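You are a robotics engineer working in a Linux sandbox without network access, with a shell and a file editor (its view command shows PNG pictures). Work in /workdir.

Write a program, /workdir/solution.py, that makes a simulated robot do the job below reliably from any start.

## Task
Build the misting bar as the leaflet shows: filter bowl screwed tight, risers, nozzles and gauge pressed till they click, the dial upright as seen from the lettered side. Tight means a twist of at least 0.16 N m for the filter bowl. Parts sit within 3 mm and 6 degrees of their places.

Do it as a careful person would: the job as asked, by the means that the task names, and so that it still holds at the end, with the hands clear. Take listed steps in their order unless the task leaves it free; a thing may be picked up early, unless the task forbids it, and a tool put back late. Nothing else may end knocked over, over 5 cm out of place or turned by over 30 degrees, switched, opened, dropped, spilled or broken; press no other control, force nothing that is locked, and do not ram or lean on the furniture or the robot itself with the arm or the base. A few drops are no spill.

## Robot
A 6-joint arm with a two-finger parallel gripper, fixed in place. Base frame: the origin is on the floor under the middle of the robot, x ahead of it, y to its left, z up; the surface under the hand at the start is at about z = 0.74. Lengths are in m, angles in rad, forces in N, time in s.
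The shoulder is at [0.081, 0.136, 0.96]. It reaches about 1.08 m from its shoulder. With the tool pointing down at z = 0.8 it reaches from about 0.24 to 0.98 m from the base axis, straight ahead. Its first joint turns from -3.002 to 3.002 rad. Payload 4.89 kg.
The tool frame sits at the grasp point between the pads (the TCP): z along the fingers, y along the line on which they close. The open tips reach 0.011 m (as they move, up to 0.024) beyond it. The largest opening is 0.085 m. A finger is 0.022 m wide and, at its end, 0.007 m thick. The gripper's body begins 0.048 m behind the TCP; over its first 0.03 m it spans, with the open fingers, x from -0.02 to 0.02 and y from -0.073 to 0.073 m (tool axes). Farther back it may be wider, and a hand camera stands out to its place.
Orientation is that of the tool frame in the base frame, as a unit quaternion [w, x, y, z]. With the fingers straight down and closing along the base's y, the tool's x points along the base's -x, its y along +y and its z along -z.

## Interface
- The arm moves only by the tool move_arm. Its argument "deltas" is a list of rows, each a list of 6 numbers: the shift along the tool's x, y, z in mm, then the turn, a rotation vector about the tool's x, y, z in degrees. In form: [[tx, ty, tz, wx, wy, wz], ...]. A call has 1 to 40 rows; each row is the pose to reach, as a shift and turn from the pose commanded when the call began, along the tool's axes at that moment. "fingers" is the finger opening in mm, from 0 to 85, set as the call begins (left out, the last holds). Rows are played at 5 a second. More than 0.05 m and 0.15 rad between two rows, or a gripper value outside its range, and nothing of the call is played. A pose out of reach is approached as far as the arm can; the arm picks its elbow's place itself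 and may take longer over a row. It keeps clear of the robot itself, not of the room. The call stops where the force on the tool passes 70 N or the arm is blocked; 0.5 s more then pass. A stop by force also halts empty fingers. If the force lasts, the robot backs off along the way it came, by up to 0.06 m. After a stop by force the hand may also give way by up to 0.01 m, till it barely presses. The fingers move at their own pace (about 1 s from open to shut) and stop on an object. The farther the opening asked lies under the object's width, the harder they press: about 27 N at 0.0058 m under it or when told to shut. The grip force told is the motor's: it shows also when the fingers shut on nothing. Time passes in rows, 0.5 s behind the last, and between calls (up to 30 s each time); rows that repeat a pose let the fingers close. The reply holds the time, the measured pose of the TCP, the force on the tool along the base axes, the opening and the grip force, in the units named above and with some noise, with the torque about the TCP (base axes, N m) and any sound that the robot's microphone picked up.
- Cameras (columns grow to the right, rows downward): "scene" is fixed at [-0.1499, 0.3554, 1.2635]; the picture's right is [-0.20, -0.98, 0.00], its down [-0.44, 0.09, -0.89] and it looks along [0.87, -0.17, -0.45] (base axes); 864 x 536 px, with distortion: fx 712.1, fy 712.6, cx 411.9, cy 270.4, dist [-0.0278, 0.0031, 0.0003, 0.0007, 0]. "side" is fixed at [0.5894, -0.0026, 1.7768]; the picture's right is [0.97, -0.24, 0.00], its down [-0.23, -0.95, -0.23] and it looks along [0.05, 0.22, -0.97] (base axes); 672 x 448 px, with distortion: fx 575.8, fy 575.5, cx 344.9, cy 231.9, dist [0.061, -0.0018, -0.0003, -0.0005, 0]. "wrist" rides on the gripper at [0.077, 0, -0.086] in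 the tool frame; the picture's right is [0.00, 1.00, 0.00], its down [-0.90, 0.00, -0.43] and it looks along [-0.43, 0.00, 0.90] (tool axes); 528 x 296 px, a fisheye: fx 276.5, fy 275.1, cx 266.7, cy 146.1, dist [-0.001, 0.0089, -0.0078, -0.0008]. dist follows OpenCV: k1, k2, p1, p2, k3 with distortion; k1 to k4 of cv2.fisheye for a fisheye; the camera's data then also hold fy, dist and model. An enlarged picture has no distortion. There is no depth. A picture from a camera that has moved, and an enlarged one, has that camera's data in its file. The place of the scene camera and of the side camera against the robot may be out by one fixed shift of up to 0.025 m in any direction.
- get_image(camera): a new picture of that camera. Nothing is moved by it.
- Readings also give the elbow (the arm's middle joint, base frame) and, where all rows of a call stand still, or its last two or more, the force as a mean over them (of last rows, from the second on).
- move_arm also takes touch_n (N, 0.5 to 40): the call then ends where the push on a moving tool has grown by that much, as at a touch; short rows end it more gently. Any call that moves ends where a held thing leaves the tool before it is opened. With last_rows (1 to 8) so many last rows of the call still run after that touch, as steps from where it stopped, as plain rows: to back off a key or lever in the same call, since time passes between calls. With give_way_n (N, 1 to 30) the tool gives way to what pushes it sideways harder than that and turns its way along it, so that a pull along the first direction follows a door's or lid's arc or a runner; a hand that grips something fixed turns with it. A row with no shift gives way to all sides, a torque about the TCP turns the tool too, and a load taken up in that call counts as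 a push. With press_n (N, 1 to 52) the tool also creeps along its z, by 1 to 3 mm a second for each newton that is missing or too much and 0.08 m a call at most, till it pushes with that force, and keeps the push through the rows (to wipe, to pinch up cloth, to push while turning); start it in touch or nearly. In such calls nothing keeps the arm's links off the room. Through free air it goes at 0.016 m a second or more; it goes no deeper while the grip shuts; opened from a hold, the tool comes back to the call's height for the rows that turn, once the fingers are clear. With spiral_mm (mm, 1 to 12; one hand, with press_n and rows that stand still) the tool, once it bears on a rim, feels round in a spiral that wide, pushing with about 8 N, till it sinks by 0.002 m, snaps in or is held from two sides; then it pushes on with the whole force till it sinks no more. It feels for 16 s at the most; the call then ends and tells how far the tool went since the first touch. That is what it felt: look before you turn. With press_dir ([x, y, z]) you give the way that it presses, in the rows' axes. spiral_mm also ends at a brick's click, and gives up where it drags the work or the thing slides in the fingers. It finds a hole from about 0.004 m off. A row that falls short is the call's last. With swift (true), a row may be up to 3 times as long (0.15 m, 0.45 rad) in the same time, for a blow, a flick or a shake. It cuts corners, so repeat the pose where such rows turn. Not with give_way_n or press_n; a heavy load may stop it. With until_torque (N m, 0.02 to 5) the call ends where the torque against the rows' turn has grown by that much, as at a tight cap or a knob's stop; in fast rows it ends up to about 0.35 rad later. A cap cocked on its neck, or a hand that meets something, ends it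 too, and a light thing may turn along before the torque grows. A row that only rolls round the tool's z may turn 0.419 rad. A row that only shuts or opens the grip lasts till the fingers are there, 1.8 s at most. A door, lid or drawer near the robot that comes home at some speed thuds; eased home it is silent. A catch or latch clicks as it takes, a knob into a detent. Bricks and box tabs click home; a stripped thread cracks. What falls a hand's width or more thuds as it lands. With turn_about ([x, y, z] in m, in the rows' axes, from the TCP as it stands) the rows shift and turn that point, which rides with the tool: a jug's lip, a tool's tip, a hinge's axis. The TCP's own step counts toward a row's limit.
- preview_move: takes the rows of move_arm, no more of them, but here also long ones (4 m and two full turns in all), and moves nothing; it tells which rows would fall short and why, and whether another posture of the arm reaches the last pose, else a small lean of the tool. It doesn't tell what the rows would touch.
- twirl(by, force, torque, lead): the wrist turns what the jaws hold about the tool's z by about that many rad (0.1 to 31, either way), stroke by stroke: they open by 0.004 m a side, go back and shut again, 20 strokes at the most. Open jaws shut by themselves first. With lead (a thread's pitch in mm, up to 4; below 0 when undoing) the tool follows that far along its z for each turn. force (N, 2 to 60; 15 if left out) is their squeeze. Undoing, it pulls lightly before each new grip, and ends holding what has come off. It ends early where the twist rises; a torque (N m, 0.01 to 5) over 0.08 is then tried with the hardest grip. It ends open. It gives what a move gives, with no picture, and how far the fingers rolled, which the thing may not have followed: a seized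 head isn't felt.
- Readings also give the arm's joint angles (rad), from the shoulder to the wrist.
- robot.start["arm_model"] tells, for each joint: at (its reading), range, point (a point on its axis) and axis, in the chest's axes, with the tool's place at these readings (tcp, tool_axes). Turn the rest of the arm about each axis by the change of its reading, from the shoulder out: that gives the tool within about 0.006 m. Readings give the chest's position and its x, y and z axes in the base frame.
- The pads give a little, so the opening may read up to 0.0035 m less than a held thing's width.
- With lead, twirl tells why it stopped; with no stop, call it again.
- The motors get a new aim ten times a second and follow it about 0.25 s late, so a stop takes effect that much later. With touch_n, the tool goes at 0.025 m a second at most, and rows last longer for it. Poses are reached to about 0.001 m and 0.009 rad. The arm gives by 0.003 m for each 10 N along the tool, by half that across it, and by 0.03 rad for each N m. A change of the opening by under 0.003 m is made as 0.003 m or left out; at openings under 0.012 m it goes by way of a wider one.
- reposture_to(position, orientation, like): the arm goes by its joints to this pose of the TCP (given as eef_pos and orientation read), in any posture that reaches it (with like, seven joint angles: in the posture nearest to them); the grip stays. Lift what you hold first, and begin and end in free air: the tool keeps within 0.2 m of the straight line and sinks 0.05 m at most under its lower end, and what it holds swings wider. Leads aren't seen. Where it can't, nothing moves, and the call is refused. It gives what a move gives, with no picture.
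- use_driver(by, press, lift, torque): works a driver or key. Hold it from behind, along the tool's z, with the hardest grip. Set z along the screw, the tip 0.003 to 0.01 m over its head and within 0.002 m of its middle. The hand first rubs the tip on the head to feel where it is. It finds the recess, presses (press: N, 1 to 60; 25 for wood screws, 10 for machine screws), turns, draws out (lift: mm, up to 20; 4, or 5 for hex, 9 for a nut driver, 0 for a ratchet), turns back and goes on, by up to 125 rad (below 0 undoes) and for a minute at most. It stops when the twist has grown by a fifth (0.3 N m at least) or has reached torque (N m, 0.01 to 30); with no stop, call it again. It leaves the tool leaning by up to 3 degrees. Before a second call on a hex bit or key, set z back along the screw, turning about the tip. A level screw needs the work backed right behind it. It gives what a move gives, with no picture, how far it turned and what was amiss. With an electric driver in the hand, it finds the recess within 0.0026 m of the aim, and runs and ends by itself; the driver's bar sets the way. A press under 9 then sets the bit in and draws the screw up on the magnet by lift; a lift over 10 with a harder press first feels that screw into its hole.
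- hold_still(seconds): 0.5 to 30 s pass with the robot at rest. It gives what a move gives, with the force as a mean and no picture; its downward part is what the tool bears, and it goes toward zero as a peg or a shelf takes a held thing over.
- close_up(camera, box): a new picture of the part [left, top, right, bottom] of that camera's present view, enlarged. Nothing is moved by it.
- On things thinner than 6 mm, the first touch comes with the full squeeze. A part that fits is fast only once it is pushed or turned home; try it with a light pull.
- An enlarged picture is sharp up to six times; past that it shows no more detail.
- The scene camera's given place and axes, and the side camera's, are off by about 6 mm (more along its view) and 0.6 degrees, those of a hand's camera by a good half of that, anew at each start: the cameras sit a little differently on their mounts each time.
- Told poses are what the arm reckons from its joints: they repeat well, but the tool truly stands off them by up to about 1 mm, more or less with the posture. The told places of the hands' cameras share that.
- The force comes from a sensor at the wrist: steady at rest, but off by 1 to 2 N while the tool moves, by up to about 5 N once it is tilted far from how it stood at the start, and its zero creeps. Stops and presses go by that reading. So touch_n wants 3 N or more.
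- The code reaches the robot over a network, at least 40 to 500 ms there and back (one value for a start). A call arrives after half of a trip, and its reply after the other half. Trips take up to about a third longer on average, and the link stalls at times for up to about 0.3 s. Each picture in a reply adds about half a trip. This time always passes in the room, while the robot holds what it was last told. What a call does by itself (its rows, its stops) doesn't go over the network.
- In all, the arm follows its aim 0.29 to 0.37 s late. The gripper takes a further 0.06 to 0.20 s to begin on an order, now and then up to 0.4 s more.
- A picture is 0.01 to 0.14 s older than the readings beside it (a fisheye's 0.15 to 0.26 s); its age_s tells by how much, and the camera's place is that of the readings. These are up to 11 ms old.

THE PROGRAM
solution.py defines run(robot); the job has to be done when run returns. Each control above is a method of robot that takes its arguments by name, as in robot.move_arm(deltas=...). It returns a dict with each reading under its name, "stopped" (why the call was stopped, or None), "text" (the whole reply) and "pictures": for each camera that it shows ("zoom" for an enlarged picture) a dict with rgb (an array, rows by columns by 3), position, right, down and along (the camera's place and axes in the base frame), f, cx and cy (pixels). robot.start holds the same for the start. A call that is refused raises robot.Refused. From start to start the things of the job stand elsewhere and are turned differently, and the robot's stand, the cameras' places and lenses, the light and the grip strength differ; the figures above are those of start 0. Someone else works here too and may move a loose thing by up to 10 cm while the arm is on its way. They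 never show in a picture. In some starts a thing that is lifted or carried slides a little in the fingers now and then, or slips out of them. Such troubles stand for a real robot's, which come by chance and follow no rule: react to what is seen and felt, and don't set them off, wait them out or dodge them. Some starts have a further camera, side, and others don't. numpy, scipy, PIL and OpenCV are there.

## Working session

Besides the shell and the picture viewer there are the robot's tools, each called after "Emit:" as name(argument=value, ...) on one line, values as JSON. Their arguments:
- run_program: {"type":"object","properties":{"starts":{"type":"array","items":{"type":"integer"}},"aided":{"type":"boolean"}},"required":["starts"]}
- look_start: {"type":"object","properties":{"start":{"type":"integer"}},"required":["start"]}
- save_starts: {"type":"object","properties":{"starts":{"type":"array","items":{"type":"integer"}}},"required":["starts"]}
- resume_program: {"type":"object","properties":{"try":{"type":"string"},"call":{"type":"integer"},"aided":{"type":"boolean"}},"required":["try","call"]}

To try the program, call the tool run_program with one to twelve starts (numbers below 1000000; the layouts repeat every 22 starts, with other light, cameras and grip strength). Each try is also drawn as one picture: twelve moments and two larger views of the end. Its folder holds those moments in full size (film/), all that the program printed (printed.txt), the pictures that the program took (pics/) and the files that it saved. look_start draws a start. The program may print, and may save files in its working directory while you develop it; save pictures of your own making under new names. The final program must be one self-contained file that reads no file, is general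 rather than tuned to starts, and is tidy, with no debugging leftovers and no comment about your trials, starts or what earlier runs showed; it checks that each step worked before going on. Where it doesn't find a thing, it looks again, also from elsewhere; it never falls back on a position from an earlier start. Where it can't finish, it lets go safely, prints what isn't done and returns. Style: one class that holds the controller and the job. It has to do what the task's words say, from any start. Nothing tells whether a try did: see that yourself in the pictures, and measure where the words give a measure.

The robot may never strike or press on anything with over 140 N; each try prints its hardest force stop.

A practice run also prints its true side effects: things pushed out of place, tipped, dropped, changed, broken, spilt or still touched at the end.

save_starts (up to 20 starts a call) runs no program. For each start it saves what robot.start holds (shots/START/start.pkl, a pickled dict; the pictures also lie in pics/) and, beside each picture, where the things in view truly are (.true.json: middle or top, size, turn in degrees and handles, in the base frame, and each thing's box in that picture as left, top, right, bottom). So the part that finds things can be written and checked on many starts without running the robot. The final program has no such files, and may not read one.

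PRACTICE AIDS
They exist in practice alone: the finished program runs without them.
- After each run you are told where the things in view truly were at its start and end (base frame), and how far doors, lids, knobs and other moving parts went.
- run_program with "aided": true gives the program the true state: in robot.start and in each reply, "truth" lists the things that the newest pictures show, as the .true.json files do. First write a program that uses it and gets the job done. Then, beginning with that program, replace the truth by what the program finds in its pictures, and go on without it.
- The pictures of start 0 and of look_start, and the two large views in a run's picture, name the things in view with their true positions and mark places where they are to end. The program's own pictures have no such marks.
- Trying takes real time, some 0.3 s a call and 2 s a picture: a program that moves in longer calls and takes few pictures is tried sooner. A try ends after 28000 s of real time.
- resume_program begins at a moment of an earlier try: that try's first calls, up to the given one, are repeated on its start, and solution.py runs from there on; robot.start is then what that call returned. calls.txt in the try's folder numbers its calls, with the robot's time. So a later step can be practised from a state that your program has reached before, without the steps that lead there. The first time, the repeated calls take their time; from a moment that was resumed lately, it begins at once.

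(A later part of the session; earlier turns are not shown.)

```bash
cd /workdir; sed -n 1,450p core.py
```

```text
"""Builds the misting bar of the leaflet with one arm and its hand camera."""
from contextlib import contextmanager
from itertools import product
from types import SimpleNamespace as Record

import cv2
import numpy as np
from scipy import ndimage, stats
from scipy.spatial.transform import Rotation

MM = 0.001
UP = np.array([0.0, 0.0, 1.0])
TABLE_Z = 0.74

# The arm and the hand.
SHOULDER = np.array([0.06, 0.0, 0.96])
UPPER_ARM, FOREARM, WRIST_1, WRIST_2, HAND = 0.425, 0.392, 0.134, 0.100, 0.2421
JOINT_LOW = np.array([-1.85, -0.3, 0.30, -1.0, 0.42, -2.9])
JOINT_HIGH = np.array([2.0, 1.70, 2.50, 4.0, 2.50, 2.9])
LENS = np.array([0.077, 0.0, -0.086])
LENS_AXES = np.array([[0.0, 1.0, 0.0], [-0.9026, 0.0, -0.4304], [-0.4304, 0.0, 0.9026]])
OPEN = 0.085

# Colour classes of pixels, as bits.
WOOD, LIGHT, GREY, DARK, DIM, RED, GREEN, BLUE, YELLOW, ORANGE, FADED = (1 << bit for bit in range(11))
NEUTRAL = LIGHT | GREY | DARK
COLOURS = {"blue": BLUE, "red": RED, "green": GREEN, "yellow": YELLOW}
KIT = ([f"{colour} {kind}" for kind in ("riser", "nozzle") for colour in COLOURS]
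       + ["cartridge", "gauge", "bowl"] + 4 * ["strainer"])


def shape(profile, keys=(), grips=(0,), entry=0.0, clicks=False):
    """A solid of revolution, in mm.

    profile: rows of height, radius and the colours of the band that ends there.
    keys: colours by which it is spotted, each with the height of that patch's middle.
    grips: the heights at which it may be held, the best first. entry: how far it slides onto its seat.
    """
    h, r, paint = np.array(profile, float).T
    stack = np.array([h[:-1], h[1:], np.maximum(r[:-1], r[1:])])[:, np.diff(h) > 0] * MM
    starts = np.flatnonzero(np.diff(stack[2], prepend=0))
    bands = np.array([stack[0, starts], np.r_[stack[0, starts[1:]], stack[1, -1]], stack[2, starts]])
    return Record(h=h * MM, r=r * MM, paint=paint.astype(int), length=h.max() * MM, radius=r.max() * MM, bands=bands,
                  keys=keys, grips=np.array(grips) * MM, girth=2 * np.interp(grips[0], h, r) * MM, entry=entry * MM,
                  clicks=clicks)


def riser(length, colour):
    return shape([(0, 0, 0), (0, 2.7, colour), (2, 4, colour), (14, 4, colour), (14, 7, colour), (length, 7, colour),
                  (length, 4.5, colour), (length, 0, 0)], [(colour, length / 2 + 7)],
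                 [length - 14, length / 2 + 7, 26], 14, True)


def nozzle(colour):
    return shape([(0, 0, 0), (0, 9.3, colour | DARK), (0, 10.8, colour), (22.8, 10.8, colour), (27.6, 4, colour),
                  (27.6, 3.3, 0), (30.2, 3.3, YELLOW | DIM), (30.2, 0, YELLOW | DIM)], [(colour, 12)], [12], 20, True)


SHAPES = {
    "cartridge": shape([(0, 0, 0), (0, 7, NEUTRAL), (0, 12, NEUTRAL), (6, 12, ORANGE), (20, 12, GREY | DIM),
                        (26, 12, ORANGE), (40, 12, GREY | DIM), (46, 12, ORANGE), (46, 7, NEUTRAL), (46, 0, NEUTRAL)],
                       [(ORANGE, 23), (NEUTRAL, 46)], [34], 14),
    "bowl": shape([(0, 0, 0), (0, 22.3, NEUTRAL), (17, 22.3, DARK), (17, 20.5, DARK), (61, 20.5, LIGHT | GREY),
                   (66, 16, LIGHT | GREY), (66, 0, LIGHT | GREY)], [(NEUTRAL, 32), (DARK, 9)], [46], 56),
    "gauge": shape([(0, 0, 0), (0, 3, YELLOW | DIM), (1.5, 4, 0), (22, 4, YELLOW | DIM), (22, 20, DARK),
                    (41, 20, DARK), (42, 18.2, 0), (42, 0, LIGHT)], [(NEUTRAL, 31), (LIGHT, 42)], [32], 14, True),
    "strainer": shape([(0, 0, 0), (0, 2.4, NEUTRAL | DIM), (1, 3.2, 0), (15, 3.2, NEUTRAL | DIM | FADED),
                       (15, 6, LIGHT | GREY | FADED), (24, 6, LIGHT | GREY | FADED), (24, 0, LIGHT)], [(LIGHT, 21)], [19.5], 15),
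    "blue riser": riser(99, BLUE), "red riser": riser(69, RED),
    "green riser": riser(114, GREEN), "yellow riser": riser(84, YELLOW),
    **{name + " nozzle": nozzle(colour) for name, colour in COLOURS.items()},
    "port": shape([(0, 0, 0), (0, 9.2, 0), (16, 9.2, YELLOW), (16, 0, YELLOW)]),
    "spigot": shape([(0, 0, 0), (0, 16.8, 0), (9, 16.8, DARK), (9, 4.9, DARK), (21, 4.9, DARK), (24, 3, DARK),
                     (24, 0, DARK)]),
}

# The manifold in its own frame: x runs to the spigot, the lettered side faces -y.
PORTS = np.array([-152.5, -97.5, -42.5, 12.5, 70.5]) * MM
SPIGOT, BAR_TOP = 134.5 * MM, 36 * MM
BODY = np.array([[(-182.5, -45, 0), (167.5, 45, 8)], [(-176.5, -21, 0), (161.5, 21, 36)],
                 [(160, -6, 17), (182.5, 6, 29)]]) * MM
RACKS, RACK_TOP, STEM = [(252, 40), (180, 40)], 23 * MM, 14 * MM

# The map of the bench, in the frame that the manifold had when it was first measured.
MAP_CORNER, MAP_SIZE, CELL = np.array([-0.66, -0.45]), np.array([1.2, 0.9]), 3 * MM
MAP_X, MAP_Y = (corner + CELL * np.arange(round(side / CELL)) for corner, side in zip(MAP_CORNER, MAP_SIZE))
CLUTTER_TOP, LEAFLET_SLOPE = 0.3, 1.9

# Views of the survey: the spot looked at, the lean of the line of sight, and the roll of the wrist.
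SURVEY = [((0.0, 0.0), (0.0, -0.5), 0.0), ((0.22, 0.05), (0.1, 0.1), 1.5), ((0.22, -0.05), (-0.6, 0.1), 1.5),
          ((0.2, 0.0), (-0.1, -0.7), 0.0), ((0.0, -0.1), (0.0, 0.4), -1.5), ((0.0, 0.05), (-0.1, 0.0), -1.5),
          ((-0.1, -0.05), (0.6, -0.1), 0.0), ((-0.3, 0.0), (0.1, -0.7), 1.5), ((-0.3, 0.1), (0.0, 0.0), 1.5),
          ((-0.3, -0.1), (0.0, 0.4), 0.0), ((-0.25, -0.05), (-0.6, 0.0), 0.0)]

# The leaflet's steps, each with its parts, their places along the manifold and their heights over it.
RISERS = sorted((SHAPES[f"{colour} riser"].length + 2 * MM, colour, x) for colour, x in zip(COLOURS, PORTS))
STEPS = [[("cartridge", SPIGOT, 10 * MM)], [("bowl", SPIGOT, 0.0)], [("gauge", PORTS[4], 2 * MM)],
         [(f"{colour} riser", x, 2 * MM) for _, colour, x in RISERS],
         [("strainer", x, top - 15 * MM) for top, _, x in RISERS],
         [(f"{colour} nozzle", x, top - 11 * MM) for top, colour, x in RISERS]]
NEEDLE = np.radians(225)
THREAD_DEPTH, THREAD_ANGLE, TIGHT = 6 * MM, 6 * np.pi, 0.2
HOVER, LIFT = 0.06, 0.035
AZIMUTHS = np.radians(np.arange(0, 360, 15))


def unit(v):
    return v / np.linalg.norm(v, axis=-1, keepdims=True)


def dot(a, b):
    return np.sum(a * b, axis=-1)


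def turn(rotation_vector):
    return Rotation.from_rotvec(rotation_vector).as_matrix()


def heading(angle):
    return np.stack([np.cos(angle), np.sin(angle), np.zeros_like(angle)], -1)


def across(axis):
    """Two unit vectors at right angles to the axis and to each other."""
    first = unit(np.cross(axis, UP if abs(axis[2]) < 0.9 else [1.0, 0.0, 0.0]))
    return first, np.cross(axis, first)


def piece(name, foot, axis=UP):
    """A part in a pose: its foot is the end that goes down when it is fitted."""
    return Record(name=name, shape=SHAPES[name], foot=foot, axis=axis, seated=False, score=0.0)


def middle(part):
    return part.foot + part.axis * part.shape.length / 2


def underside(part):
    """The height of the part's lowest point."""
    low, high, radius = part.shape.bands
    return part.foot[2] + np.min(np.minimum(low * part.axis[2], high * part.axis[2]) - radius * np.hypot(*part.axis[:2]))


def nearest(part, point):
    """The point of the part's axis that lies nearest to the given one."""
    return part.foot + part.axis * ((point - part.foot) @ part.axis)


def outside(excess):
    """Signed distance to a box, from how far each coordinate lies beyond its faces."""
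    return np.linalg.norm(np.maximum(excess, 0), axis=-1) + np.minimum(excess.max(axis=-1), 0)


class Assembler:
    def __init__(self, robot):
        self.robot = robot
        self.lens = robot.start["pictures"]["wrist"]
        self.mount = np.zeros(6)
        self.origin, self.axes = TABLE_Z * UP, np.eye(3)
        self.bar, self.disturbed, self.screwed = Record(origin=self.origin, axes=self.axes), False, 0.0
        self.steps = [[piece(name, self.bench(x, 0, BAR_TOP + z)) for name, x, z in step] for step in STEPS]
        self.table_end, self.table_front = 0.25, -0.2
        self.clutter, self.distances = None, None
        self.held, self.grip, self.clicked = None, None, False
        self.wood, self.tare = None, np.zeros(6)
        self.last_seen, self.empty_spots, self.stops, self.dead_ends = None, [], [], []
        self.body, self.fittings, self.racks, self.parts = [], [], [], []
        self.note(robot.start)
        self.aim = self.p, self.R

    # ---- kinematics ----

    @staticmethod
    def links(q):
        """Joint positions and the tool pose for rows of joint angles."""
        out, left = heading(q[:, 0]), heading(q[:, 0] + np.pi / 2)

        def lean(angle):
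            return np.sin(angle)[:, None] * out + np.cos(angle)[:, None] * UP

        pitch = q[:, 1] + q[:, 2] - q[:, 3]
        elbow = SHOULDER + UPPER_ARM * lean(q[:, 1])
        wrist0 = elbow + FOREARM * lean(q[:, 1] + q[:, 2])
        wrist1 = wrist0 + WRIST_1 * left
        ahead = lean(pitch + np.pi / 2)
        wrist2 = wrist1 + WRIST_2 * ahead
        z = np.cos(q[:, 4:5]) * left + np.sin(q[:, 4:5]) * lean(pitch + np.pi)
        x = -np.cos(q[:, 5:]) * ahead - np.sin(q[:, 5:]) * np.cross(z, ahead)
        return Record(left=left, ahead=ahead, elbow=elbow, wrist0=wrist0, wrist1=wrist1, wrist2=wrist2,
                      p=wrist2 + HAND * z, R=np.stack([x, np.cross(z, x), z], -1))

    @staticmethod
    def joints(p, R):
        """Joint angles for rows of tool poses; NaN where the arm cannot reach."""
        x, z = R[:, :, 0], R[:, :, 2]
        wrist = p - HAND * z - SHOULDER
        with np.errstate(invalid="ignore"):
            pan = np.arctan2(wrist[:, 1], wrist[:, 0]) - np.arcsin(WRIST_1 / np.hypot(wrist[:, 0], wrist[:, 1]))
            pan = (pan + np.pi) % (2 * np.pi) - np.pi
            out, left = heading(pan), heading(pan + np.pi / 2)
            pitch = np.arctan2(-dot(z, out), -z[:, 2])
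            ahead = np.cos(pitch)[:, None] * out - np.sin(pitch)[:, None] * UP
            wrist = wrist - WRIST_2 * ahead
            far, high = dot(wrist, out), wrist[:, 2]
            bend = np.arccos((far ** 2 + high ** 2 - UPPER_ARM ** 2 - FOREARM ** 2) / (2 * UPPER_ARM * FOREARM))
            lift = np.arctan2(far, high) - np.arctan2(FOREARM * np.sin(bend), UPPER_ARM + FOREARM * np.cos(bend))
            roll = np.arctan2(-dot(x, np.cross(z, ahead)), -dot(x, ahead))
            return np.stack([pan, lift, bend, lift + bend - pitch, np.arccos(dot(z, left)), roll], -1)

    @staticmethod
    def tip(width):
        """How far the fingertips reach beyond the TCP at this opening."""
        return 0.024 - 0.057 * (1 - np.cos(np.arcsin(width / 0.114 - 0.103)))

    # ---- collisions ----

    def hand_spheres(self, width):
        """The hand as rows of x, y, z and radius in the tool frame."""
        finger = [(x, y, 0, 0) for x in (-11, 0, 11) for y in (0, 7.5)] + [(x, 0, -6, 0) for x in (-11, 11)]
        finger += [(x, 4, z, 4) for x in (-7, 0, 7) for z in (-4, -12, -20, -29)]
        finger += [(x, y, z, r) for x in (-6, 6) for y, z, r in ((9, -11, 5), (9, -20, 6), (9, -30, 6), (11, -42, 9),
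                                                                 (21, -52, 10))]
        finger = np.array(finger) * MM + [0, width / 2, self.tip(width), 0]
        knuckle = np.array([0, 0.046 + 0.008 * np.sqrt(width / OPEN), -0.078, 0.018])
        side = np.vstack([finger, knuckle, (knuckle + finger[-1] * [0, 1, 1, 1.6]) / 2])
        body = np.array([(0, 0, -75, 30), (0, 0, -105, 43), (0, 0, -135, 43), (83, 0, -99, 26), (55, 0, -115, 18),
                         (-50, 0, -110, 27)]) * MM
        return np.vstack([side, side * [1, -1, 1, 1], body])

    def solids(self, points, skip=(), reach=0.002):
        """Distance from points to the manifold, the racks and the parts, up to the given reach."""
        flat = points.reshape(-1, 3)
        x, y, z = columns = np.ascontiguousarray(flat.T)
        gap = np.full(len(flat), reach)
        things = self.body + self.racks + [part for part in self.fittings + self.parts
                                           if not any(part is other for other in skip)]
        if not len(flat) or not things:
            return gap.reshape(points.shape[:-1])
        centres, halves = np.array([(thing.middle, np.abs(thing.axes) @ thing.half) if hasattr(thing, "half") else (
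            middle(thing), np.abs(thing.axis) * thing.shape.length / 2 + thing.shape.radius)
            for thing in things]).transpose(1, 0, 2)
        lows, highs = centres - halves - reach, centres + halves + reach
        for k in np.flatnonzero(np.all((lows < columns.max(axis=1)) & (highs > columns.min(axis=1)), axis=1)):
            thing, low, high = things[k], lows[k], highs[k]
            close = np.flatnonzero((z < high[2]) & (x > low[0]) & (x < high[0]) & (y > low[1]) & (y < high[1]))
            if len(close):
                gap[close] = np.minimum(gap[close], self.gap_to(thing, flat[close]))
        return gap.reshape(points.shape[:-1])

    @staticmethod
    def gap_to(thing, points):
        """Distance from points to a box, or to a part, which is taken as a stack of cylinders."""
        if hasattr(thing, "half"):
            return outside(np.abs((points - thing.middle) @ thing.axes) - thing.half)
        offset = points - thing.foot
        height = offset @ thing.axis
        aside = np.sqrt(np.maximum(dot(offset, offset) - height ** 2, 0))
        gap = np.inf
        for low, high, radius in thing.shape.bands.T:
            beyond, beside = np.maximum(low - height, height - high), aside - radius
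            gap = np.minimum(gap, np.where((beyond > 0) & (beside > 0), np.hypot(beyond, beside),
                                           np.maximum(beyond, beside)))
        return gap

    def room(self, points):
        """Distance from points to the wall at the table's end and to the other things that stand on the table."""
        local = (points - self.origin) @ self.axes
        gap = self.table_end - local[..., 0]
        if self.distances is None:
            return np.minimum(gap, local[..., 2] - CLUTTER_TOP + 0.02)
        index = (local - np.r_[MAP_CORNER, 0])[..., ::-1] / (2 * CELL)
        cell = np.clip(np.rint(index), 0, np.array(self.distances.shape) - 1).astype(int)
        beyond = np.linalg.norm(index - cell, axis=-1) * 2 * CELL
        mapped = self.distances[cell[..., 0], cell[..., 1], cell[..., 2]]
        return np.minimum(gap, np.where(beyond > 2 * CELL, np.hypot(mapped, beyond), mapped))

    def clearance(self, q, width, skip=(), reach=0.03, laden=False):
        """Least gap between the robot, with what it holds if laden, and its surroundings, for rows of joint angles.

        The table's height is known so well that a gap to it counts for more than it measures.
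        """
        gap = np.full(len(q), -1.0)
        valid = np.all(np.isfinite(q), axis=1)
        arm = self.links(q[valid])
        hand = self.hand_spheres(width)
        if laden:
            skin = self.samples(piece(self.held.name, self.grip.foot, self.grip.axis), LENS)[::3, :3]
            hand = np.vstack([hand, np.column_stack([skin, np.full(len(skin), MM)])])
        centres = [arm.elbow, arm.elbow + 0.14 * arm.left, (arm.elbow + arm.wrist0) / 2,
                   arm.wrist0 - 0.02 * arm.left, arm.wrist0 + 0.06 * arm.left, arm.wrist1 - 0.015 * arm.ahead,
                   arm.wrist2 - 0.015 * arm.R[:, :, 2], arm.wrist2 + 0.06 * arm.R[:, :, 2]]
        radii = np.r_[hand[:, 3], 0.085, 0.085, 0.06, 0.07, 0.06, 0.07, 0.07, 0.05]
        points = np.concatenate([arm.p[:, None] + hand[:, :3] @ arm.R.transpose(0, 2, 1), np.stack(centres, 1)], 1)
        gaps = np.minimum(self.room(points) - radii - 0.004, 2.5 * (points[..., 2] - TABLE_Z - radii))
        for group in (radii <= 0.01, radii > 0.01):
            near = self.solids(points[:, group], skip, reach + radii[group].max()) - radii[group]
            gaps[:, group] = np.minimum(gaps[:, group], near)
        gap[valid] = np.minimum(gaps.min(axis=1), reach)
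        return gap

    def postures(self, p, R):
        """Like joints, but also NaN outside the joint ranges that keep the arm off its own body."""
        q = self.joints(p, R)
        q[~np.all((q > JOINT_LOW) & (q < JOINT_HIGH), axis=1) | (q[:, 1] < self.least_lift(q[:, 0]))] = np.nan
        return q

    @staticmethod
    def least_lift(pan):
        """How far back the upper arm may lean, at this angle of the first joint, without meeting the body."""
        return 0.4 * pan - 0.7

    # ---- moving ----

    def call(self, control, **arguments):
        try:
            return getattr(self.robot, control)(**arguments)
        except self.robot.Refused as refusal:
            raise RuntimeError(f"the robot refused: {refusal}") from refusal

    def note(self, reply):
        self.p = np.array(reply["eef_pos"], float)
        self.R = Rotation.from_quat(np.roll(reply["orientation"], -1)).as_matrix()
        self.q = np.delete(reply["joint angles"], 2)
        self.width = float(np.clip(reply["gripper_width"], 0, OPEN))
        self.load = np.r_[reply["force"], reply["torque"]] - self.tare
        self.clicked |= "snap" in str(reply.get("heard")) or "click" in str(reply.get("heard"))
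        if self.held:
            self.held.foot, self.held.axis = self.p + self.R @ self.grip.foot, self.R @ self.grip.axis
        return reply

    def play(self, p, R, **options):
        """Sends rows of tool poses to the arm; True if they were played to their end.

        Rows count from the pose last commanded, which is estimated from what was asked and what was reached.
        """
        for first in range(0, len(p), 40):
            asked_p, asked_R = p[first:first + 40], R[first:first + 40]
            shifts = (asked_p - self.aim[0]) @ self.aim[1] / MM
            turns = Rotation.from_matrix(self.aim[1].T @ asked_R).as_rotvec(degrees=True)
            reply = self.note(self.call("move_arm", deltas=np.hstack([shifts, turns]).tolist(), **options))
            short = reply["stopped"] or any(key.startswith("out of reach") for key in reply)
            lost = short or "press_n" in options or np.linalg.norm(self.p - asked_p[-1]) > 0.002
            self.aim = self.blend(asked_p[-1], asked_R[-1], self.p, self.R, 1.0 if lost else 0.3)
            if self.held and (self.width < 0.003 or "left the" in str(reply["stopped"])):
                self.forget(self.held)
                raise RuntimeError("it slipped out of the fingers")
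            if short:
                return False
        return True

    @staticmethod
    def blend(p0, R0, p1, R1, share):
        """The poses at this share of the way from one pose to another."""
        return p0 + share * (p1 - p0), turn(share * Rotation.from_matrix(R1 @ R0.T).as_rotvec()) @ R0

    def line(self, p, R, step):
        """Poses along the straight line from the present one, without that."""
        swing = Rotation.from_matrix(R @ self.aim[1].T).magnitude()
        count = int(max(np.linalg.norm(p - self.aim[0]) / step, swing / 0.1)) + 1
        return self.blend(*self.aim, p, R, np.arange(1, count + 1)[:, None] / count)

    def follow(self, path, **options):
        """Plays a finely sampled joint path in as few rows as the arm accepts, and lets the arm settle."""
        arm = self.links(path)
        rows, (p, R), stride = [], self.aim, 0.028 if self.held else 0.044
        for k in range(1, len(path)):
            if np.linalg.norm(arm.p[k] - p) > stride or np.trace(R.T @ arm.R[k]) < 1 + 2 * np.cos(0.135):
                rows.append(k - 1)
                p, R = arm.p[k - 1], arm.R[k - 1]
        rows += [len(path) - 1] * 2
        return self.play(arm.p[rows], arm.R[rows], **options)

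    @staticmethod
    def between(stops):
        """A joint path through the given postures."""
        legs = [np.linspace(a, b, int(np.abs(b - a) @ [1, 1, 1, 0.5, 0.5, 0.5] / 0.012) + 2)
                for a, b in zip(stops, stops[1:])]
        return np.vstack(legs)

    def raised(self, q, rise):
        """Postures that lift the tool from q, drawing it in where the arm would not reach."""
        arm = self.links(q[None])
        share = np.linspace(0, 1, 5)[1:, None]
        for pull in (0.0, 0.4, 1.0, -0.4):
            way = UP + pull * unit((SHOULDER - arm.p[0]) * [1, 1, 0])
            stops = self.postures(arm.p + share * rise * way, np.repeat(arm.R, len(share), 0))
            if np.all(np.isfinite(stops)):
                return list(stops)
        return []

    def routes(self, start, goal):
        """Joint paths between two postures, from the lowest to the highest."""
        levels = self.links(np.array([start, goal])).p[:, 2] - TABLE_Z
        heights = np.array([0, 0.06, 0.09, 0.12, 0.16, 0.2, 0.24] if self.held else [0, 0.12, 0.2])
        rises = np.maximum(heights[:, None] - levels, 0)
        pairs = set(product(*rises.T)) if self.held else set(map(tuple, rises))
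        pairs = [(*pair, False) for pair in sorted(pairs, key=lambda pair: np.sum((levels + pair) ** 2))]
        pairs += [(*np.maximum(height - levels, 0), tuck) for tuck in (False, True) for height in (0.28, 0.38)]
        for up, down, tuck in pairs:
            tucked = [np.array([q[0], max(self.least_lift(q[0]), -0.1), 1.8, 1.9, np.pi / 2, q[5]])
                      for q in (start, goal) if tuck]
            yield self.between([start] + self.raised(start, up) + tucked + self.raised(goal, down)[::-1] + [goal])

    def travel(self, goal, width):
        """Takes the arm to a posture along a path that keeps clear of everything known; True if it got there.

        Where the arm is stopped, it goes a little way back, and later paths avoid that posture.
        """
        def worth(gap):
            return gap - 0.7 * np.maximum(gap - 0.005, 0)

        start = self.joints(self.p[None], self.R[None])[0]
        best, best_path = -np.inf, None
        for path in self.routes(start if np.all(np.isfinite(start)) else self.q, goal):
            gaps = self.clearance(path[::2], max(width, self.width), [self.held], laden=bool(self.held))
            p = self.links(path[::2]).p
            wanted = np.minimum(gaps[0] + 0.2 * np.linalg.norm(p - p[0], axis=1),
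                                gaps[-1] + 0.2 * np.linalg.norm(p - p[-1], axis=1))
            spare = np.min(worth(gaps) - worth(np.minimum(wanted, 0.02 if self.held else 0.03)))
            spare -= 0.006 * sum(np.abs(path - stop).max(axis=1).min() < 0.05 for stop in self.stops)
            if spare > best:
                best, best_path = spare, path
            if spare > -0.001:
                break
        if best < -0.012:
            return False
        if self.follow(best_path, **({} if self.held else {"fingers": width / MM})):
            return True
        self.stops.append(self.q)
        self.follow(best_path[np.abs(best_path - self.q).sum(axis=1).argmin()::-1][:25])
        return False

    # ---- pictures ----

    def develop(self, shot, wood=None):
        """Turns a camera's reply into a picture with colour classes, which are taken relative to the table top."""
        logs = np.log(cv2.GaussianBlur(shot["rgb"].astype(np.float32), (0, 0), 0.7) + 12)
        tint, light = logs[..., :2] - logs[..., 1:], logs.mean(axis=2)
        if wood is None:
            bright = tint[light >= np.percentile(light, 35)]
            warmth = bright.sum(axis=1)
            wood = np.median(bright[warmth >= np.percentile(warmth, [12, 97]).mean()], axis=0)
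        u, v = np.moveaxis(tint - wood.astype(np.float32), 2, 0)
        woody = (np.abs(u - 0.02) < 0.08) & (np.abs(v - 0.03) < 0.13)
        light = light - np.percentile(light[woody] if woody.mean() > 0.03 else light, 60)
        pale = (np.abs(u + 0.13) < 0.13) & (np.abs(v + 0.25) < 0.15)
        # Upright faces are darker and warmer than level ones, being lit by the table.
        shaded, greenness = (light < -0.35) & (light > -1.3), v - 1.9 * u
        classes = sum(bit * test.astype(np.uint16) for bit, test in (
            (WOOD, woody & (light > -0.8)), (DIM, (np.abs(u) < 0.17) & (np.abs(v) < 0.25) & (light < -0.3)),
```

```bash
cd /workdir; sed -n 450,860p core.py
```

```text
            (WOOD, woody & (light > -0.8)), (DIM, (np.abs(u) < 0.17) & (np.abs(v) < 0.25) & (light < -0.3)),
            (LIGHT, pale & (light > -0.15)), (GREY, pale & (light > -0.9) & (light < 0.1)),
            (DARK, (np.abs(u + 0.08) < 0.2) & (np.abs(v + 0.12) < 0.25) & (light < -0.7)),
            (FADED, woody & (u + v < -0.06) & (light < 0)), (RED, (u > 0.2) & (v < 0.5 * u - 0.08)),
            (GREEN, (u < -0.18) & (v > -0.1) | shaded & (u < -0.03) & (v > 0.05) & (greenness > 0.25)),
            (BLUE, (v < -0.38) & (u + v < -0.56) | shaded & (v < -0.2) & (u < 0.1) & (greenness < -0.13)),
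            (YELLOW, (v > 0.28) & (u > -0.18) & (u < 0.4 * v + 0.03)),
            (ORANGE, (u > 0.15) & (v > 0.5 * u - 0.17) & (v < 2.2 * u))))
        left, _, right = np.linalg.svd([shot["right"], shot["down"], shot["along"]])
        return Record(position=np.array(shot["position"]), axes=left @ right, f=shot["f"], wood=wood,
                      centre=np.array([shot["cx"], shot["cy"]]), classes=classes.astype(np.uint16),
                      tones=np.dstack([0.6 * light, u, v]), near=np.full(u.shape, np.inf, np.float32), blurred={})

    def mask_hand(self, picture):
        """Notes how far from the lens the hand is in each pixel that it covers."""
        spheres = self.hand_spheres(self.width)
        spheres = spheres[spheres[:, 2] > -0.07]
        eye, axes = self.camera(picture)
        seen = (self.p + spheres[:, :3] @ self.R.T - eye) @ axes.T
        for k in np.argsort(-seen[:, 2]):
            pixel = seen[k, :2] / seen[k, 2] * picture.f + picture.centre
            size = (spheres[k, 3] + 0.001) * picture.f * np.linalg.norm(seen[k]) / seen[k, 2] ** 2
            cv2.circle(picture.near, tuple(pixel.astype(int).tolist()), int(size), float(seen[k, 2]), -1)

    def camera(self, picture, mount=None):
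        """Where the lens was and how it was turned, corrected for the way it sits on its mount."""
        mount = self.mount if mount is None else mount
        return picture.position + mount[:3] @ picture.axes, turn(mount[3:]) @ picture.axes

    def project(self, picture, points, mount=None):
        eye, axes = self.camera(picture, mount)
        seen = (points - eye) @ axes.T
        depth = np.maximum(seen[..., 2], 0.001)
        return seen[..., :2] / depth[..., None] * picture.f + picture.centre, depth

    def rays(self, picture, pixels):
        eye, axes = self.camera(picture)
        flat = (pixels - picture.centre) / picture.f
        return eye, unit(np.column_stack([flat, np.ones(len(flat))]) @ axes)

    def lookup(self, picture, points, layer):
        """A layer's values where the points appear, and whether they are in view and not behind the hand."""
        pixels, depth = self.project(picture, points)
        size = np.array(layer.shape[1::-1]) - 1
        column, row = np.moveaxis(np.clip(np.rint(pixels), 0, size).astype(int), -1, 0)
        inside = np.all((pixels >= 0) & (pixels <= size), axis=-1)
        return layer[row, column], inside & (depth < picture.near[row, column] + 0.002)

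    @staticmethod
    def blobs(picture, paint):
        """Middles and areas, in pixels, of the patches of the given colours."""
        mask = ((picture.classes & paint > 0) & np.isinf(picture.near)).astype(np.uint8)
        if paint == ORANGE:
            mask = cv2.morphologyEx(mask, cv2.MORPH_CLOSE, np.ones((int(picture.f / 25),) * 2))
        _, _, sizes, middles = cv2.connectedComponentsWithStats(cv2.morphologyEx(mask, cv2.MORPH_OPEN, np.ones((3, 3))))
        return middles[1:], sizes[1:, cv2.CC_STAT_AREA]

    # ---- fitting shapes to pictures ----

    @staticmethod
    def depth_in(part, points):
        """How far points lie inside the part, across its axis; negative outside."""
        offset = points - part.foot
        height = offset @ part.axis
        wall = np.interp(height, part.shape.h + np.arange(len(part.shape.h)) * 1e-9, part.shape.r, -1, -1)
        return wall - np.linalg.norm(offset - height[..., None] * part.axis, axis=-1)

    @staticmethod
    def samples(part, eye):
        """Rows of a point, a contour direction and a colour: the part's rims, its outlines from the eye, its skin."""
        h, r, paint = part.shape.h, part.shape.r, part.shape.paint
        rise = (eye - part.foot) @ part.axis
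        toward = eye - part.foot - rise * part.axis
        far = np.linalg.norm(toward) + 1e-9
        toward, aside = toward / far, np.cross(part.axis, toward / far)
        rows = []

        def add(height, radius, angle, sweep=0.0, climb=0.0, flare=0.0, colour=0):
            height, radius, angle = (v.reshape(-1, 1) for v in np.broadcast_arrays(height, radius, angle))
            out = np.cos(angle) * toward + np.sin(angle) * aside
            run = sweep * (np.cos(angle) * aside - np.sin(angle) * toward) + climb * part.axis + flare * out
            rows.append(np.hstack([part.foot + height * part.axis + radius * out, run, colour + 0 * angle]))

        for k in range(len(h) - 1):
            band, flare = h[k + 1] - h[k], r[k + 1] - r[k]
            if r[k] > 0:
                add(h[k], r[k], np.linspace(0, 2 * np.pi, int(np.clip(r[k] / MM * 4, 12, 48)), endpoint=False), 1.0)
            cosine = (r[k] + flare / max(band, 1e-9) * (rise - h[k])) / far
            if band > 2.5 * MM and abs(cosine) < 1:
                share = np.linspace(0, 1, int(min(band / MM / 1.5, 24)) + 2)[1:-1, None]
                add(h[k] + share * band, r[k] + share * flare, np.arccos(cosine) * np.array([-1, 1]), 0, band, flare)
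            if paint[k + 1] and np.hypot(band, flare) > 2.5 * MM:
                share = np.linspace(0, 1, int(np.hypot(band, flare) / MM / 8) + 3)[1:-1, None]
                spread = np.linspace(-1, 1, 5) * (0.8 if band > abs(flare) else 2.5)
                add(h[k] + share * band, r[k] + share * flare, spread, colour=paint[k + 1])
        return np.vstack(rows)

    def sketch(self, parts, picture):
        """What the picture should show of the parts: contour points with their normals, and coloured skin points."""
        eye, visible = self.camera(picture)[0], []
        for part in parts:
            rows = self.samples(part, eye)
            rows = rows[self.lookup(picture, rows[:, :3], picture.near)[1]]
            sight = rows[:, None, :3] + unit(eye - rows[:, None, :3]) * np.geomspace(0.5 * MM, 0.1, 20)[:, None]
            seen = np.all(self.depth_in(part, sight) < 0.1 * MM, axis=1)
            seen[seen] = np.all(self.solids(sight[seen, 5:], parts) > -0.7 * MM, axis=1)
            seen &= rows[:, 2] > TABLE_Z - 2.5 * MM
            visible.append(rows[seen])
        rows = np.vstack(visible)
        rim, skin = rows[rows[:, 6] == 0], rows[rows[:, 6] > 0]
        if len(rim) < 12:
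            return None
        pixels, depth = self.project(picture, rim[:, :3])
        along = unit(self.project(picture, rim[:, :3] + MM * unit(rim[:, 3:6]))[0] - pixels + 1e-9)
        return Record(points=rim[:, :3], pixels=pixels, along=along, normal=along[:, ::-1] * [1, -1],
                      scale=np.mean(depth) / picture.f, skin=self.project(picture, skin[:, :3])[0],
                      paint=skin[:, 6].astype(np.uint16))

    @staticmethod
    def read(layer, pixels, how=cv2.INTER_LINEAR):
        return cv2.remap(layer, pixels.astype(np.float32), None, how, borderMode=cv2.BORDER_REPLICATE)

    def align(self, picture, sketch, slack):
        """The shift, in pixels and within the slack, at which the sketch suits the picture best, and how well."""
        step = max(int(round(0.8 * MM / sketch.scale)), 1)
        if step not in picture.blurred:
            picture.blurred[step] = cv2.GaussianBlur(picture.tones, (0, 0), 0.5 * step)
        count = int(slack / sketch.scale / step)
        shifts = step * np.mgrid[-count:count + 1, -count:count + 1].reshape(2, -1).T
        spots, stride = sketch.pixels[::2, None] + shifts, step * sketch.normal[::2, None]
        contrast = self.read(picture.blurred[step], spots + stride) - self.read(picture.blurred[step], spots - stride)
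        edges = np.tanh(np.linalg.norm(contrast, axis=2) / 0.15).mean(axis=0)
        colours = 0.5
        if len(sketch.skin):
            classes = self.read(picture.classes, sketch.skin[:, None] + shifts, cv2.INTER_NEAREST)
            colours = np.mean(classes & sketch.paint[:, None] > 0, axis=0)
        score = edges * (0.2 + 0.8 * colours)
        return shifts[np.argmax(score)], score.max()

    def edges(self, picture, sketch, shift, reach):
        """For each contour point, the pixel of the nearest strong edge and that edge's weight."""
        window = max(reach / sketch.scale, 1.5)
        steps = np.arange(-int(2 * window) - 6, int(2 * window) + 7) / 2
        spots = (sketch.pixels + shift)[:, None] + steps[:, None] * sketch.normal[:, None]
        strip = sum(self.read(picture.tones, spots + aside * sketch.along[:, None]) for aside in (-1.5, 0, 1.5)) / 3
        slope = np.linalg.norm(ndimage.gaussian_filter1d(strip, 1.6, axis=1, order=1), axis=2)
        before, here, after, steps = slope[:, :-2], slope[:, 1:-1], slope[:, 2:], steps[1:-1]
        peaks = (here >= np.maximum(before, after)) & (np.abs(steps) <= window)
        merit = peaks * np.sqrt(here) * np.exp(-0.5 * (steps / window) ** 2)
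        best = np.arange(len(merit)), np.argmax(merit, axis=1)
        fine = (after[best] - before[best]) / np.maximum(4 * here[best] - 2 * before[best] - 2 * after[best], 1e-6)
        offset = steps[best[1]] + np.clip(fine, -0.5, 0.5) / 2
        weight = np.clip(here[best] * max(0.4 * MM / sketch.scale, 1) / 0.012 - 0.3, 0, 1) * peaks[best]
        return sketch.pixels + shift + offset[:, None] * sketch.normal, weight

    def fit(self, parts, pictures, spread, slack, frame=np.eye(3), mount_spread=(), pivot=None):
        """Moves the parts as one until their contours lie on the pictures' edges; returns how well they then suit.

        spread holds the expected error of three shifts and three turns along the frame's axes. With mount_spread, the
        camera's mount is adjusted too.
        """
        pivot = np.mean([middle(part) for part in parts], axis=0) if pivot is None else pivot
        scale = np.r_[spread, mount_spread]
        total = np.zeros(len(scale))

        def moved(points, change):
            return pivot + frame @ change[:3] + (points - pivot) @ turn(frame @ change[3:6]).T

        for free, reach in ((slack, 2 * MM), (slack / 3, 1.5 * MM), (0, 1.2 * MM), (0, 0.8 * MM), (0, 0.6 * MM)):
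            misses, slopes, weights = [], [], []
            for picture in pictures:
                sketch = self.sketch(parts, picture)
                if sketch is None:
                    continue
                found, weight = self.edges(picture, sketch, self.align(picture, sketch, free)[0] if free else 0, reach)
                noise = np.hypot(0.15 * MM / sketch.scale, 0.3)
                trials = np.array([dot(self.project(picture, moved(sketch.points, change), self.mount + np.resize(
                    change[6:], 6))[0] - found, sketch.normal) / noise
                    for change in np.vstack([0 * scale, 1e-5 * np.eye(len(scale))])])
                misses.append(trials[0])
                slopes.append((trials[1:] - trials[0]).T / 1e-5 * scale)
                weights.append(weight * min(25 / len(weight), 1))
            if not misses:
                return 0.0
            miss, slope, weight = map(np.concatenate, (misses, slopes, weights))
            step = np.zeros(len(scale))
            for limit in (40, 15, 8, 5, 3.5, 3) if free else (4, 3, 2.5, 2.5):
                trust = weight / (1 + ((miss + slope @ step) / limit) ** 2) ** 2
                step = -np.linalg.solve(slope.T * trust @ slope + np.eye(len(scale)), slope.T @ (trust * miss) + total)
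            total, step = total + step, step * scale
            for part in parts:
                part.foot, part.axis = moved(part.foot, step), turn(frame @ step[3:6]) @ part.axis
            pivot = pivot + frame @ step[:3]
            self.mount = self.mount + np.resize(step[6:], 6)
        return self.suits(parts, pictures, 0)

    def suits(self, parts, pictures, slack):
        """How well the parts, as they are placed, suit the pictures that show them: from 0 to 1."""
        sketches = [(picture, self.sketch(parts, picture)) for picture in pictures]
        scores = [(self.align(picture, sketch, slack)[1], len(sketch.points)) for picture, sketch in sketches if sketch]
        return sum(score * count for score, count in scores) / (sum(count for _, count in scores) + 10)

    def photo(self, target, radius):
        """An enlarged picture from the hand camera that shows a ball about the target."""
        seen = LENS_AXES @ ((target - self.p) @ self.R - LENS)
        aside = np.hypot(seen[0], seen[1]) + 1e-9
        centre = seen[:2] / aside * np.arctan2(aside, seen[2]) * self.lens["f"] + [self.lens["cx"], self.lens["cy"]]
        size = np.array(self.lens["rgb"].shape[1::-1])
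        half = max(np.arctan2(radius, np.linalg.norm(seen)) * self.lens["f"], 40)
        centre = np.clip(centre, 10, size - 10)
        box = np.r_[np.maximum(centre - half, 0), np.minimum(centre + half, size)]
        shot = self.call("close_up", camera="wrist", box=[int(v) for v in box])["pictures"]["zoom"]
        picture = self.develop(shot, self.wood)
        self.mask_hand(picture)
        return picture

    def viewpoint(self, target, distance, direction, roll=None):
        """Moves the camera to look at the target from as near the given direction as it can."""
        grid = np.meshgrid(np.radians([0, 15, 30, 45]), np.radians(np.arange(0, 360, 30)),
                           np.radians(np.arange(0, 360, 30)), [1.0, 1.2])
        tilt, azimuth, yaw, stretch = (g.ravel() for g in grid)
        R = turn(tilt[:, None] * heading(azimuth)) @ turn(yaw[:, None] * UP) @ np.diag([-1.0, 1.0, -1.0])
        sight = R @ unit(np.array([-0.3, 0.0, 1.0]))
        q = self.postures(target - distance * stretch[:, None] * sight - R @ LENS, R)
        cost = np.arccos(np.clip(-sight @ unit(direction), -1, 1)) + (stretch - 1) + 0.03 * np.abs(q - self.q).sum(1)
        if roll is not None:
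            cost += 0.3 * np.abs(q[:, 5] - roll)
        cost[self.clearance(q, OPEN) < 0.016] = np.inf
        return any(np.isfinite(cost[k]) and self.travel(q[k], OPEN) for k in np.argsort(cost)[:3])

    def sidestep(self, distance, width):
        """Moves the hand a little up and aside, for a second view; True if it did."""
        shifts = np.array([(0, 1, 0), (0, -1, 0), (1, 0, 0), (-1, 0, 0)]) @ self.R.T * [1, 1, 0] * distance + 0.02 * UP
        q = self.postures(self.p + shifts, np.repeat(self.R[None], len(shifts), 0))
        best = np.argmax(self.clearance(q, width, [self.held], 0.015, bool(self.held)) - 0.0001 * np.arange(len(q)))
        return np.all(np.isfinite(q[best])) and self.travel(q[best], width)

    # ---- finding the bench ----

    def bench(self, x, y, z=0.0):
        """A point of the bench's frame in the base frame."""
        return self.origin + np.stack(np.broadcast_arrays(x, y, z), -1) @ self.axes.T

    def spot_manifold(self, picture):
        """Looks for the row of brass ports on its grey plate; returns a score from 0 to 1, the origin and the axes."""
        eye, rays = self.rays(picture, np.argwhere(picture.classes & YELLOW)[:, ::-1])
        rays = rays[rays[:, 2] < -0.1]
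        if not len(rays):
            return 0.0, self.origin, self.axes
        brass = eye + rays * (TABLE_Z + BAR_TOP + 0.010 - eye[2]) / rays[:, 2:]
        brass = np.unique(np.round(brass / 0.006), axis=0) * [0.006, 0.006, 0] + TABLE_Z * UP
        brass = brass[::len(brass) // 500 + 1]
        angles = np.radians(np.arange(0, 360, 2))
        origins = brass[:, None, None] - PORTS[:, None, None] * heading(angles)
        origins, angles = origins.reshape(-1, 3), np.resize(angles, origins.size // 3)
        scores = np.ones(len(origins))
        for paint, floor, marks in (
                (NEUTRAL, 0.1, [(x, y, 0.008) for x in np.linspace(-0.175, 0.16, 4) for y in (-0.038, 0.038)]),
                (WOOD, 0.2, [(x, y, 0.0) for x in np.linspace(-0.175, 0.16, 8) for y in (-0.057, 0.057)]),
                (YELLOW, 0.3, [(x + side, side, 0.046) for x in PORTS for side in (-0.005, 0.005)]),
                (DARK, 0.2, [(SPIGOT + x, y, 0.042) for x in (-0.008, 0.008) for y in (-0.008, 0.008)]),
                (WOOD, 0.4, [(x, y, 0.0) for x in (-0.2, -0.22) for y in (-0.035, 0, 0.035)])):
            x, y, z = np.array(marks).T[:, :, None, None]
            points = origins + x * heading(angles) + y * heading(angles + np.pi / 2) + z * UP
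            classes, seen = self.lookup(picture, points, picture.classes)
            scores *= floor + (1 - floor) * np.mean(seen & (classes & paint > 0), axis=0)
            best = np.argsort(-scores)[:len(scores) // 4 + 1]
            origins, angles, scores = origins[best], angles[best], scores[best]
        return scores[0], origins[0], turn(angles[0] * UP)

    def flatten(self, picture, layer, height, cell=CELL):
        """A layer of the picture as a map of the bench, for what lies at the given height."""
        eye, axes = self.camera(picture)
        lens = np.array([[picture.f, 0, picture.centre[0]], [0, picture.f, picture.centre[1]], [0, 0, 1]])
        plane = np.column_stack([cell * self.axes[:, :2], self.bench(*MAP_CORNER, height) - eye])
        size = [round(side / cell) for side in MAP_SIZE]
        return cv2.warpPerspective(layer, lens @ axes @ plane, size, flags=cv2.INTER_NEAREST | cv2.WARP_INVERSE_MAP)

    def place_manifold(self, origin, axes):
        """Takes this as the manifold's pose and moves along all that belongs on it, and the map until that is drawn."""
        for part in sum(self.steps, [part for part in self.parts if part.seated]):
            part.foot = origin + axes @ ((part.foot - self.bar.origin) @ self.bar.axes)
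        self.bar = Record(origin=origin, axes=axes)
        self.body = [Record(middle=origin + axes @ (low + high) / 2, half=(high - low) / 2, axes=axes)
                     for low, high in BODY]
        self.fittings = [piece("port", origin + axes @ [x, 0, BAR_TOP]) for x in PORTS]
        self.fittings.append(piece("spigot", origin + axes @ [SPIGOT, 0, BAR_TOP]))
        if self.distances is None:
            self.origin, self.axes = origin, axes

    def register(self, pictures, slack, mount_spread=(), lift=MM):
        """Fits the manifold's pose to the pictures; returns how well it then suits them."""
        spread = [slack, slack, lift, 0.0003, 0.0003, 4 * slack]
        score = self.fit(self.fittings, pictures, spread, slack, mount_spread=mount_spread)
        along = self.fittings[-1].foot - self.fittings[0].foot
        axes = turn(np.arctan2(along[1], along[0]) * UP)
        self.place_manifold(self.fittings[2].foot - axes @ [PORTS[2], 0, BAR_TOP], axes)
        return score

    def find_racks(self, pictures):
        """Finds the racks, which lie along the manifold, by their edges and by being redder than the table."""
        sums = 0.0
        for picture in pictures:
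            wooden = (picture.classes & WOOD > 0) & np.isinf(picture.near)
            redness = picture.tones[..., 1] - 0.4 * picture.tones[..., 2]
            layers = self.flatten(picture, np.dstack([wooden, redness, picture.tones[..., 0]]), RACK_TOP, MM)
            wooden, redness, light = cv2.split(layers)
            slopes = [np.tanh(np.abs(cv2.Sobel(light, -1, *way, ksize=5)) / 2) for way in ((1, 0), (0, 1))]
            sums = sums + np.dstack([wooden, np.clip(redness / 0.03, 0, 1), *slopes]) * wooden[..., None]
        redness, ends, sides = cv2.split(sums[..., 1:] / np.maximum(sums[..., :1], 2))
        self.racks = []
        for length, width in RACKS:
            end, side = cv2.blur(ends, (1, width)), cv2.blur(sides, (length, 1))
            score = (cv2.blur(redness, (length, width)) * np.roll(end, length // 2, 1) * np.roll(end, -length // 2, 1)
                     * np.roll(side, width // 2, 0) * np.roll(side, -width // 2, 0))
            row, column = np.unravel_index(score.argmax(), score.shape)
            if score[row, column] > 0.06:
                redness[row - width:row + width, column - length // 2:column + length // 2] = 0
                centre = self.bench(*(MAP_CORNER + MM * np.array([column, row])), RACK_TOP / 2)
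                self.racks.append(Record(middle=centre, half=np.r_[length * MM, width * MM, RACK_TOP] / 2,
                                         axes=self.axes))

    # ---- finding the parts ----

    def sightings(self, pictures, paint, form):
        """Points where patches of this colour, about the size of this shape, are seen from several sides."""
        views = []
        for picture in pictures:
            middles, areas = self.blobs(picture, paint)
            eye, rays = self.rays(picture, middles)
            areas = areas * ((eye[2] - self.origin[2]) / picture.f / rays[:, 2]) ** 2 / form.radius
            keep = (rays[:, 2] < -0.3) & (areas > 0.8 * form.radius) & (areas < 3 * form.length + 5 * form.radius)
            if keep.any():
                views.append((eye, rays[keep]))
        if not views:
            return []
        heights = self.origin[2] + np.arange(2, 170, 2) * MM
        points = np.vstack([eye + rays[:, None] * ((heights - eye[2]) / rays[:, 2:])[..., None] for eye, rays in views])
        votes = 0.0
        for eye, rays in views:
            miss = dot(points - eye, points - eye) - ((points - eye) @ rays.T).max(axis=2) ** 2
            votes = votes + np.exp(-miss / (0.002 + 0.1 * form.length) ** 2)
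        points, votes = points[np.arange(len(points)), votes.argmax(axis=1)], votes.max(axis=1)
        share = votes / np.maximum(sum(self.lookup(picture, points, picture.near)[1] for picture in pictures), 2)
        found = []
        for k in np.argsort(-votes):
            if votes[k] > 1.4 and share[k] > 0.25 and all(np.linalg.norm(points[k] - p) > 0.015 for p in found):
                found.append(points[k])
        return found

    def recognise(self, name, point, height, pictures):
        """The part in the pose that suits the pictures best, with this height of its axis near the point."""
        pictures = [picture for picture in pictures if self.lookup(picture, point, picture.near)[1]]

        def best_of(trials):
            for trial in trials:
                trial.foot[2] += max(self.origin[2] - underside(trial), 0)
            for few, keep in ((pictures[::len(pictures) // 2 + 1], 8), (pictures, 3)):
                trials = sorted(trials, key=lambda trial: -self.suits([trial], few, 0.004))[:keep]
            for trial in trials:
                trial.score = self.fit([trial], pictures, [0.005] * 3 + [0.15] * 3, 0.004)
            return max(trials, key=self.credit)

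        level = heading(np.radians(np.arange(0, 360, 20)))
        part = best_of([piece(name, point - height * axis, axis) for axis in np.vstack([UP, -UP, level])]
                       + [piece(name, np.r_[point[:2], self.origin[2] + z]) for z in (0, RACK_TOP - STEM)])
        if abs(part.axis[2]) < 0.95 and middle(part)[2] > self.origin[2] + part.shape.radius + 0.003:
            way = unit(part.axis * [1, 1, 0])
            leaning = [unit(sign * way + slope * UP) for sign in (1, -1) for slope in (-0.9, -0.5, -0.2, 0.2, 0.5, 0.9)]
            trials = [piece(name, middle(part) - axis * part.shape.length / 2, axis) for axis in leaning]
            part = max(part, best_of(trials), key=self.credit)
        if name == "cartridge" and part.axis[2] < 0:
            part.foot, part.axis = part.foot + part.axis * part.shape.length, -part.axis
        return part

    def credit(self, part):
        """How well a fitted pose suits the pictures; zero if it floats or shares its place with something else."""
        skin = self.samples(part, part.foot + UP)[:, :3]
        clearance = underside(part) - self.origin[2]
        lowest = part.shape.entry + 0.003 if part.axis[2] > 0.9 else 0.002
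        core = part.foot + np.linspace(lowest, part.shape.length - 0.002, 8)[:, None] * part.axis
        support = self.solids(skin, [part] + [other for other in self.parts if not other.seated], 0.01).min()
        possible = -0.004 < clearance and min(support, clearance) < 0.006 and self.solids(core, [part]).min() > -0.0005
        return part.score * possible

    def plausible(self, part):
        return self.credit(part) > 0.4

    def promise(self, part):
        """A part's score, less something for each time that a close look at that spot has found nothing."""
        return part.score - 0.2 * sum(np.linalg.norm(middle(part) - spot) < 0.012 for spot in self.empty_spots)

    def find_parts(self, names, pictures):
        """Adds to the known parts those of the given names that the pictures show; a name may come more than once."""
        for name in dict.fromkeys(names):
            found = []
            for paint, height in SHAPES[name].keys:
                for point in self.sightings(pictures, paint, SHAPES[name]):
                    if sum(self.promise(part) > 0.65 for part in found) >= names.count(name):
                        break
                    taken = any(self.gap_to(part, point) < 0.002 and part.score > 0.6 for part in found)
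                    if not taken and self.solids(point) > 0.001 and not self.on_map(self.clutter, point):
                        found += filter(self.plausible, [self.recognise(name, point, height * MM, pictures)])
            found.sort(key=self.promise, reverse=True)
            for _ in range(names.count(name)):
                found = [part for part in found if self.plausible(part)]
                self.parts, found = self.parts + found[:1], found[1:]

    # ---- mapping what else is in the way ----

    def on_map(self, layer, points):
```

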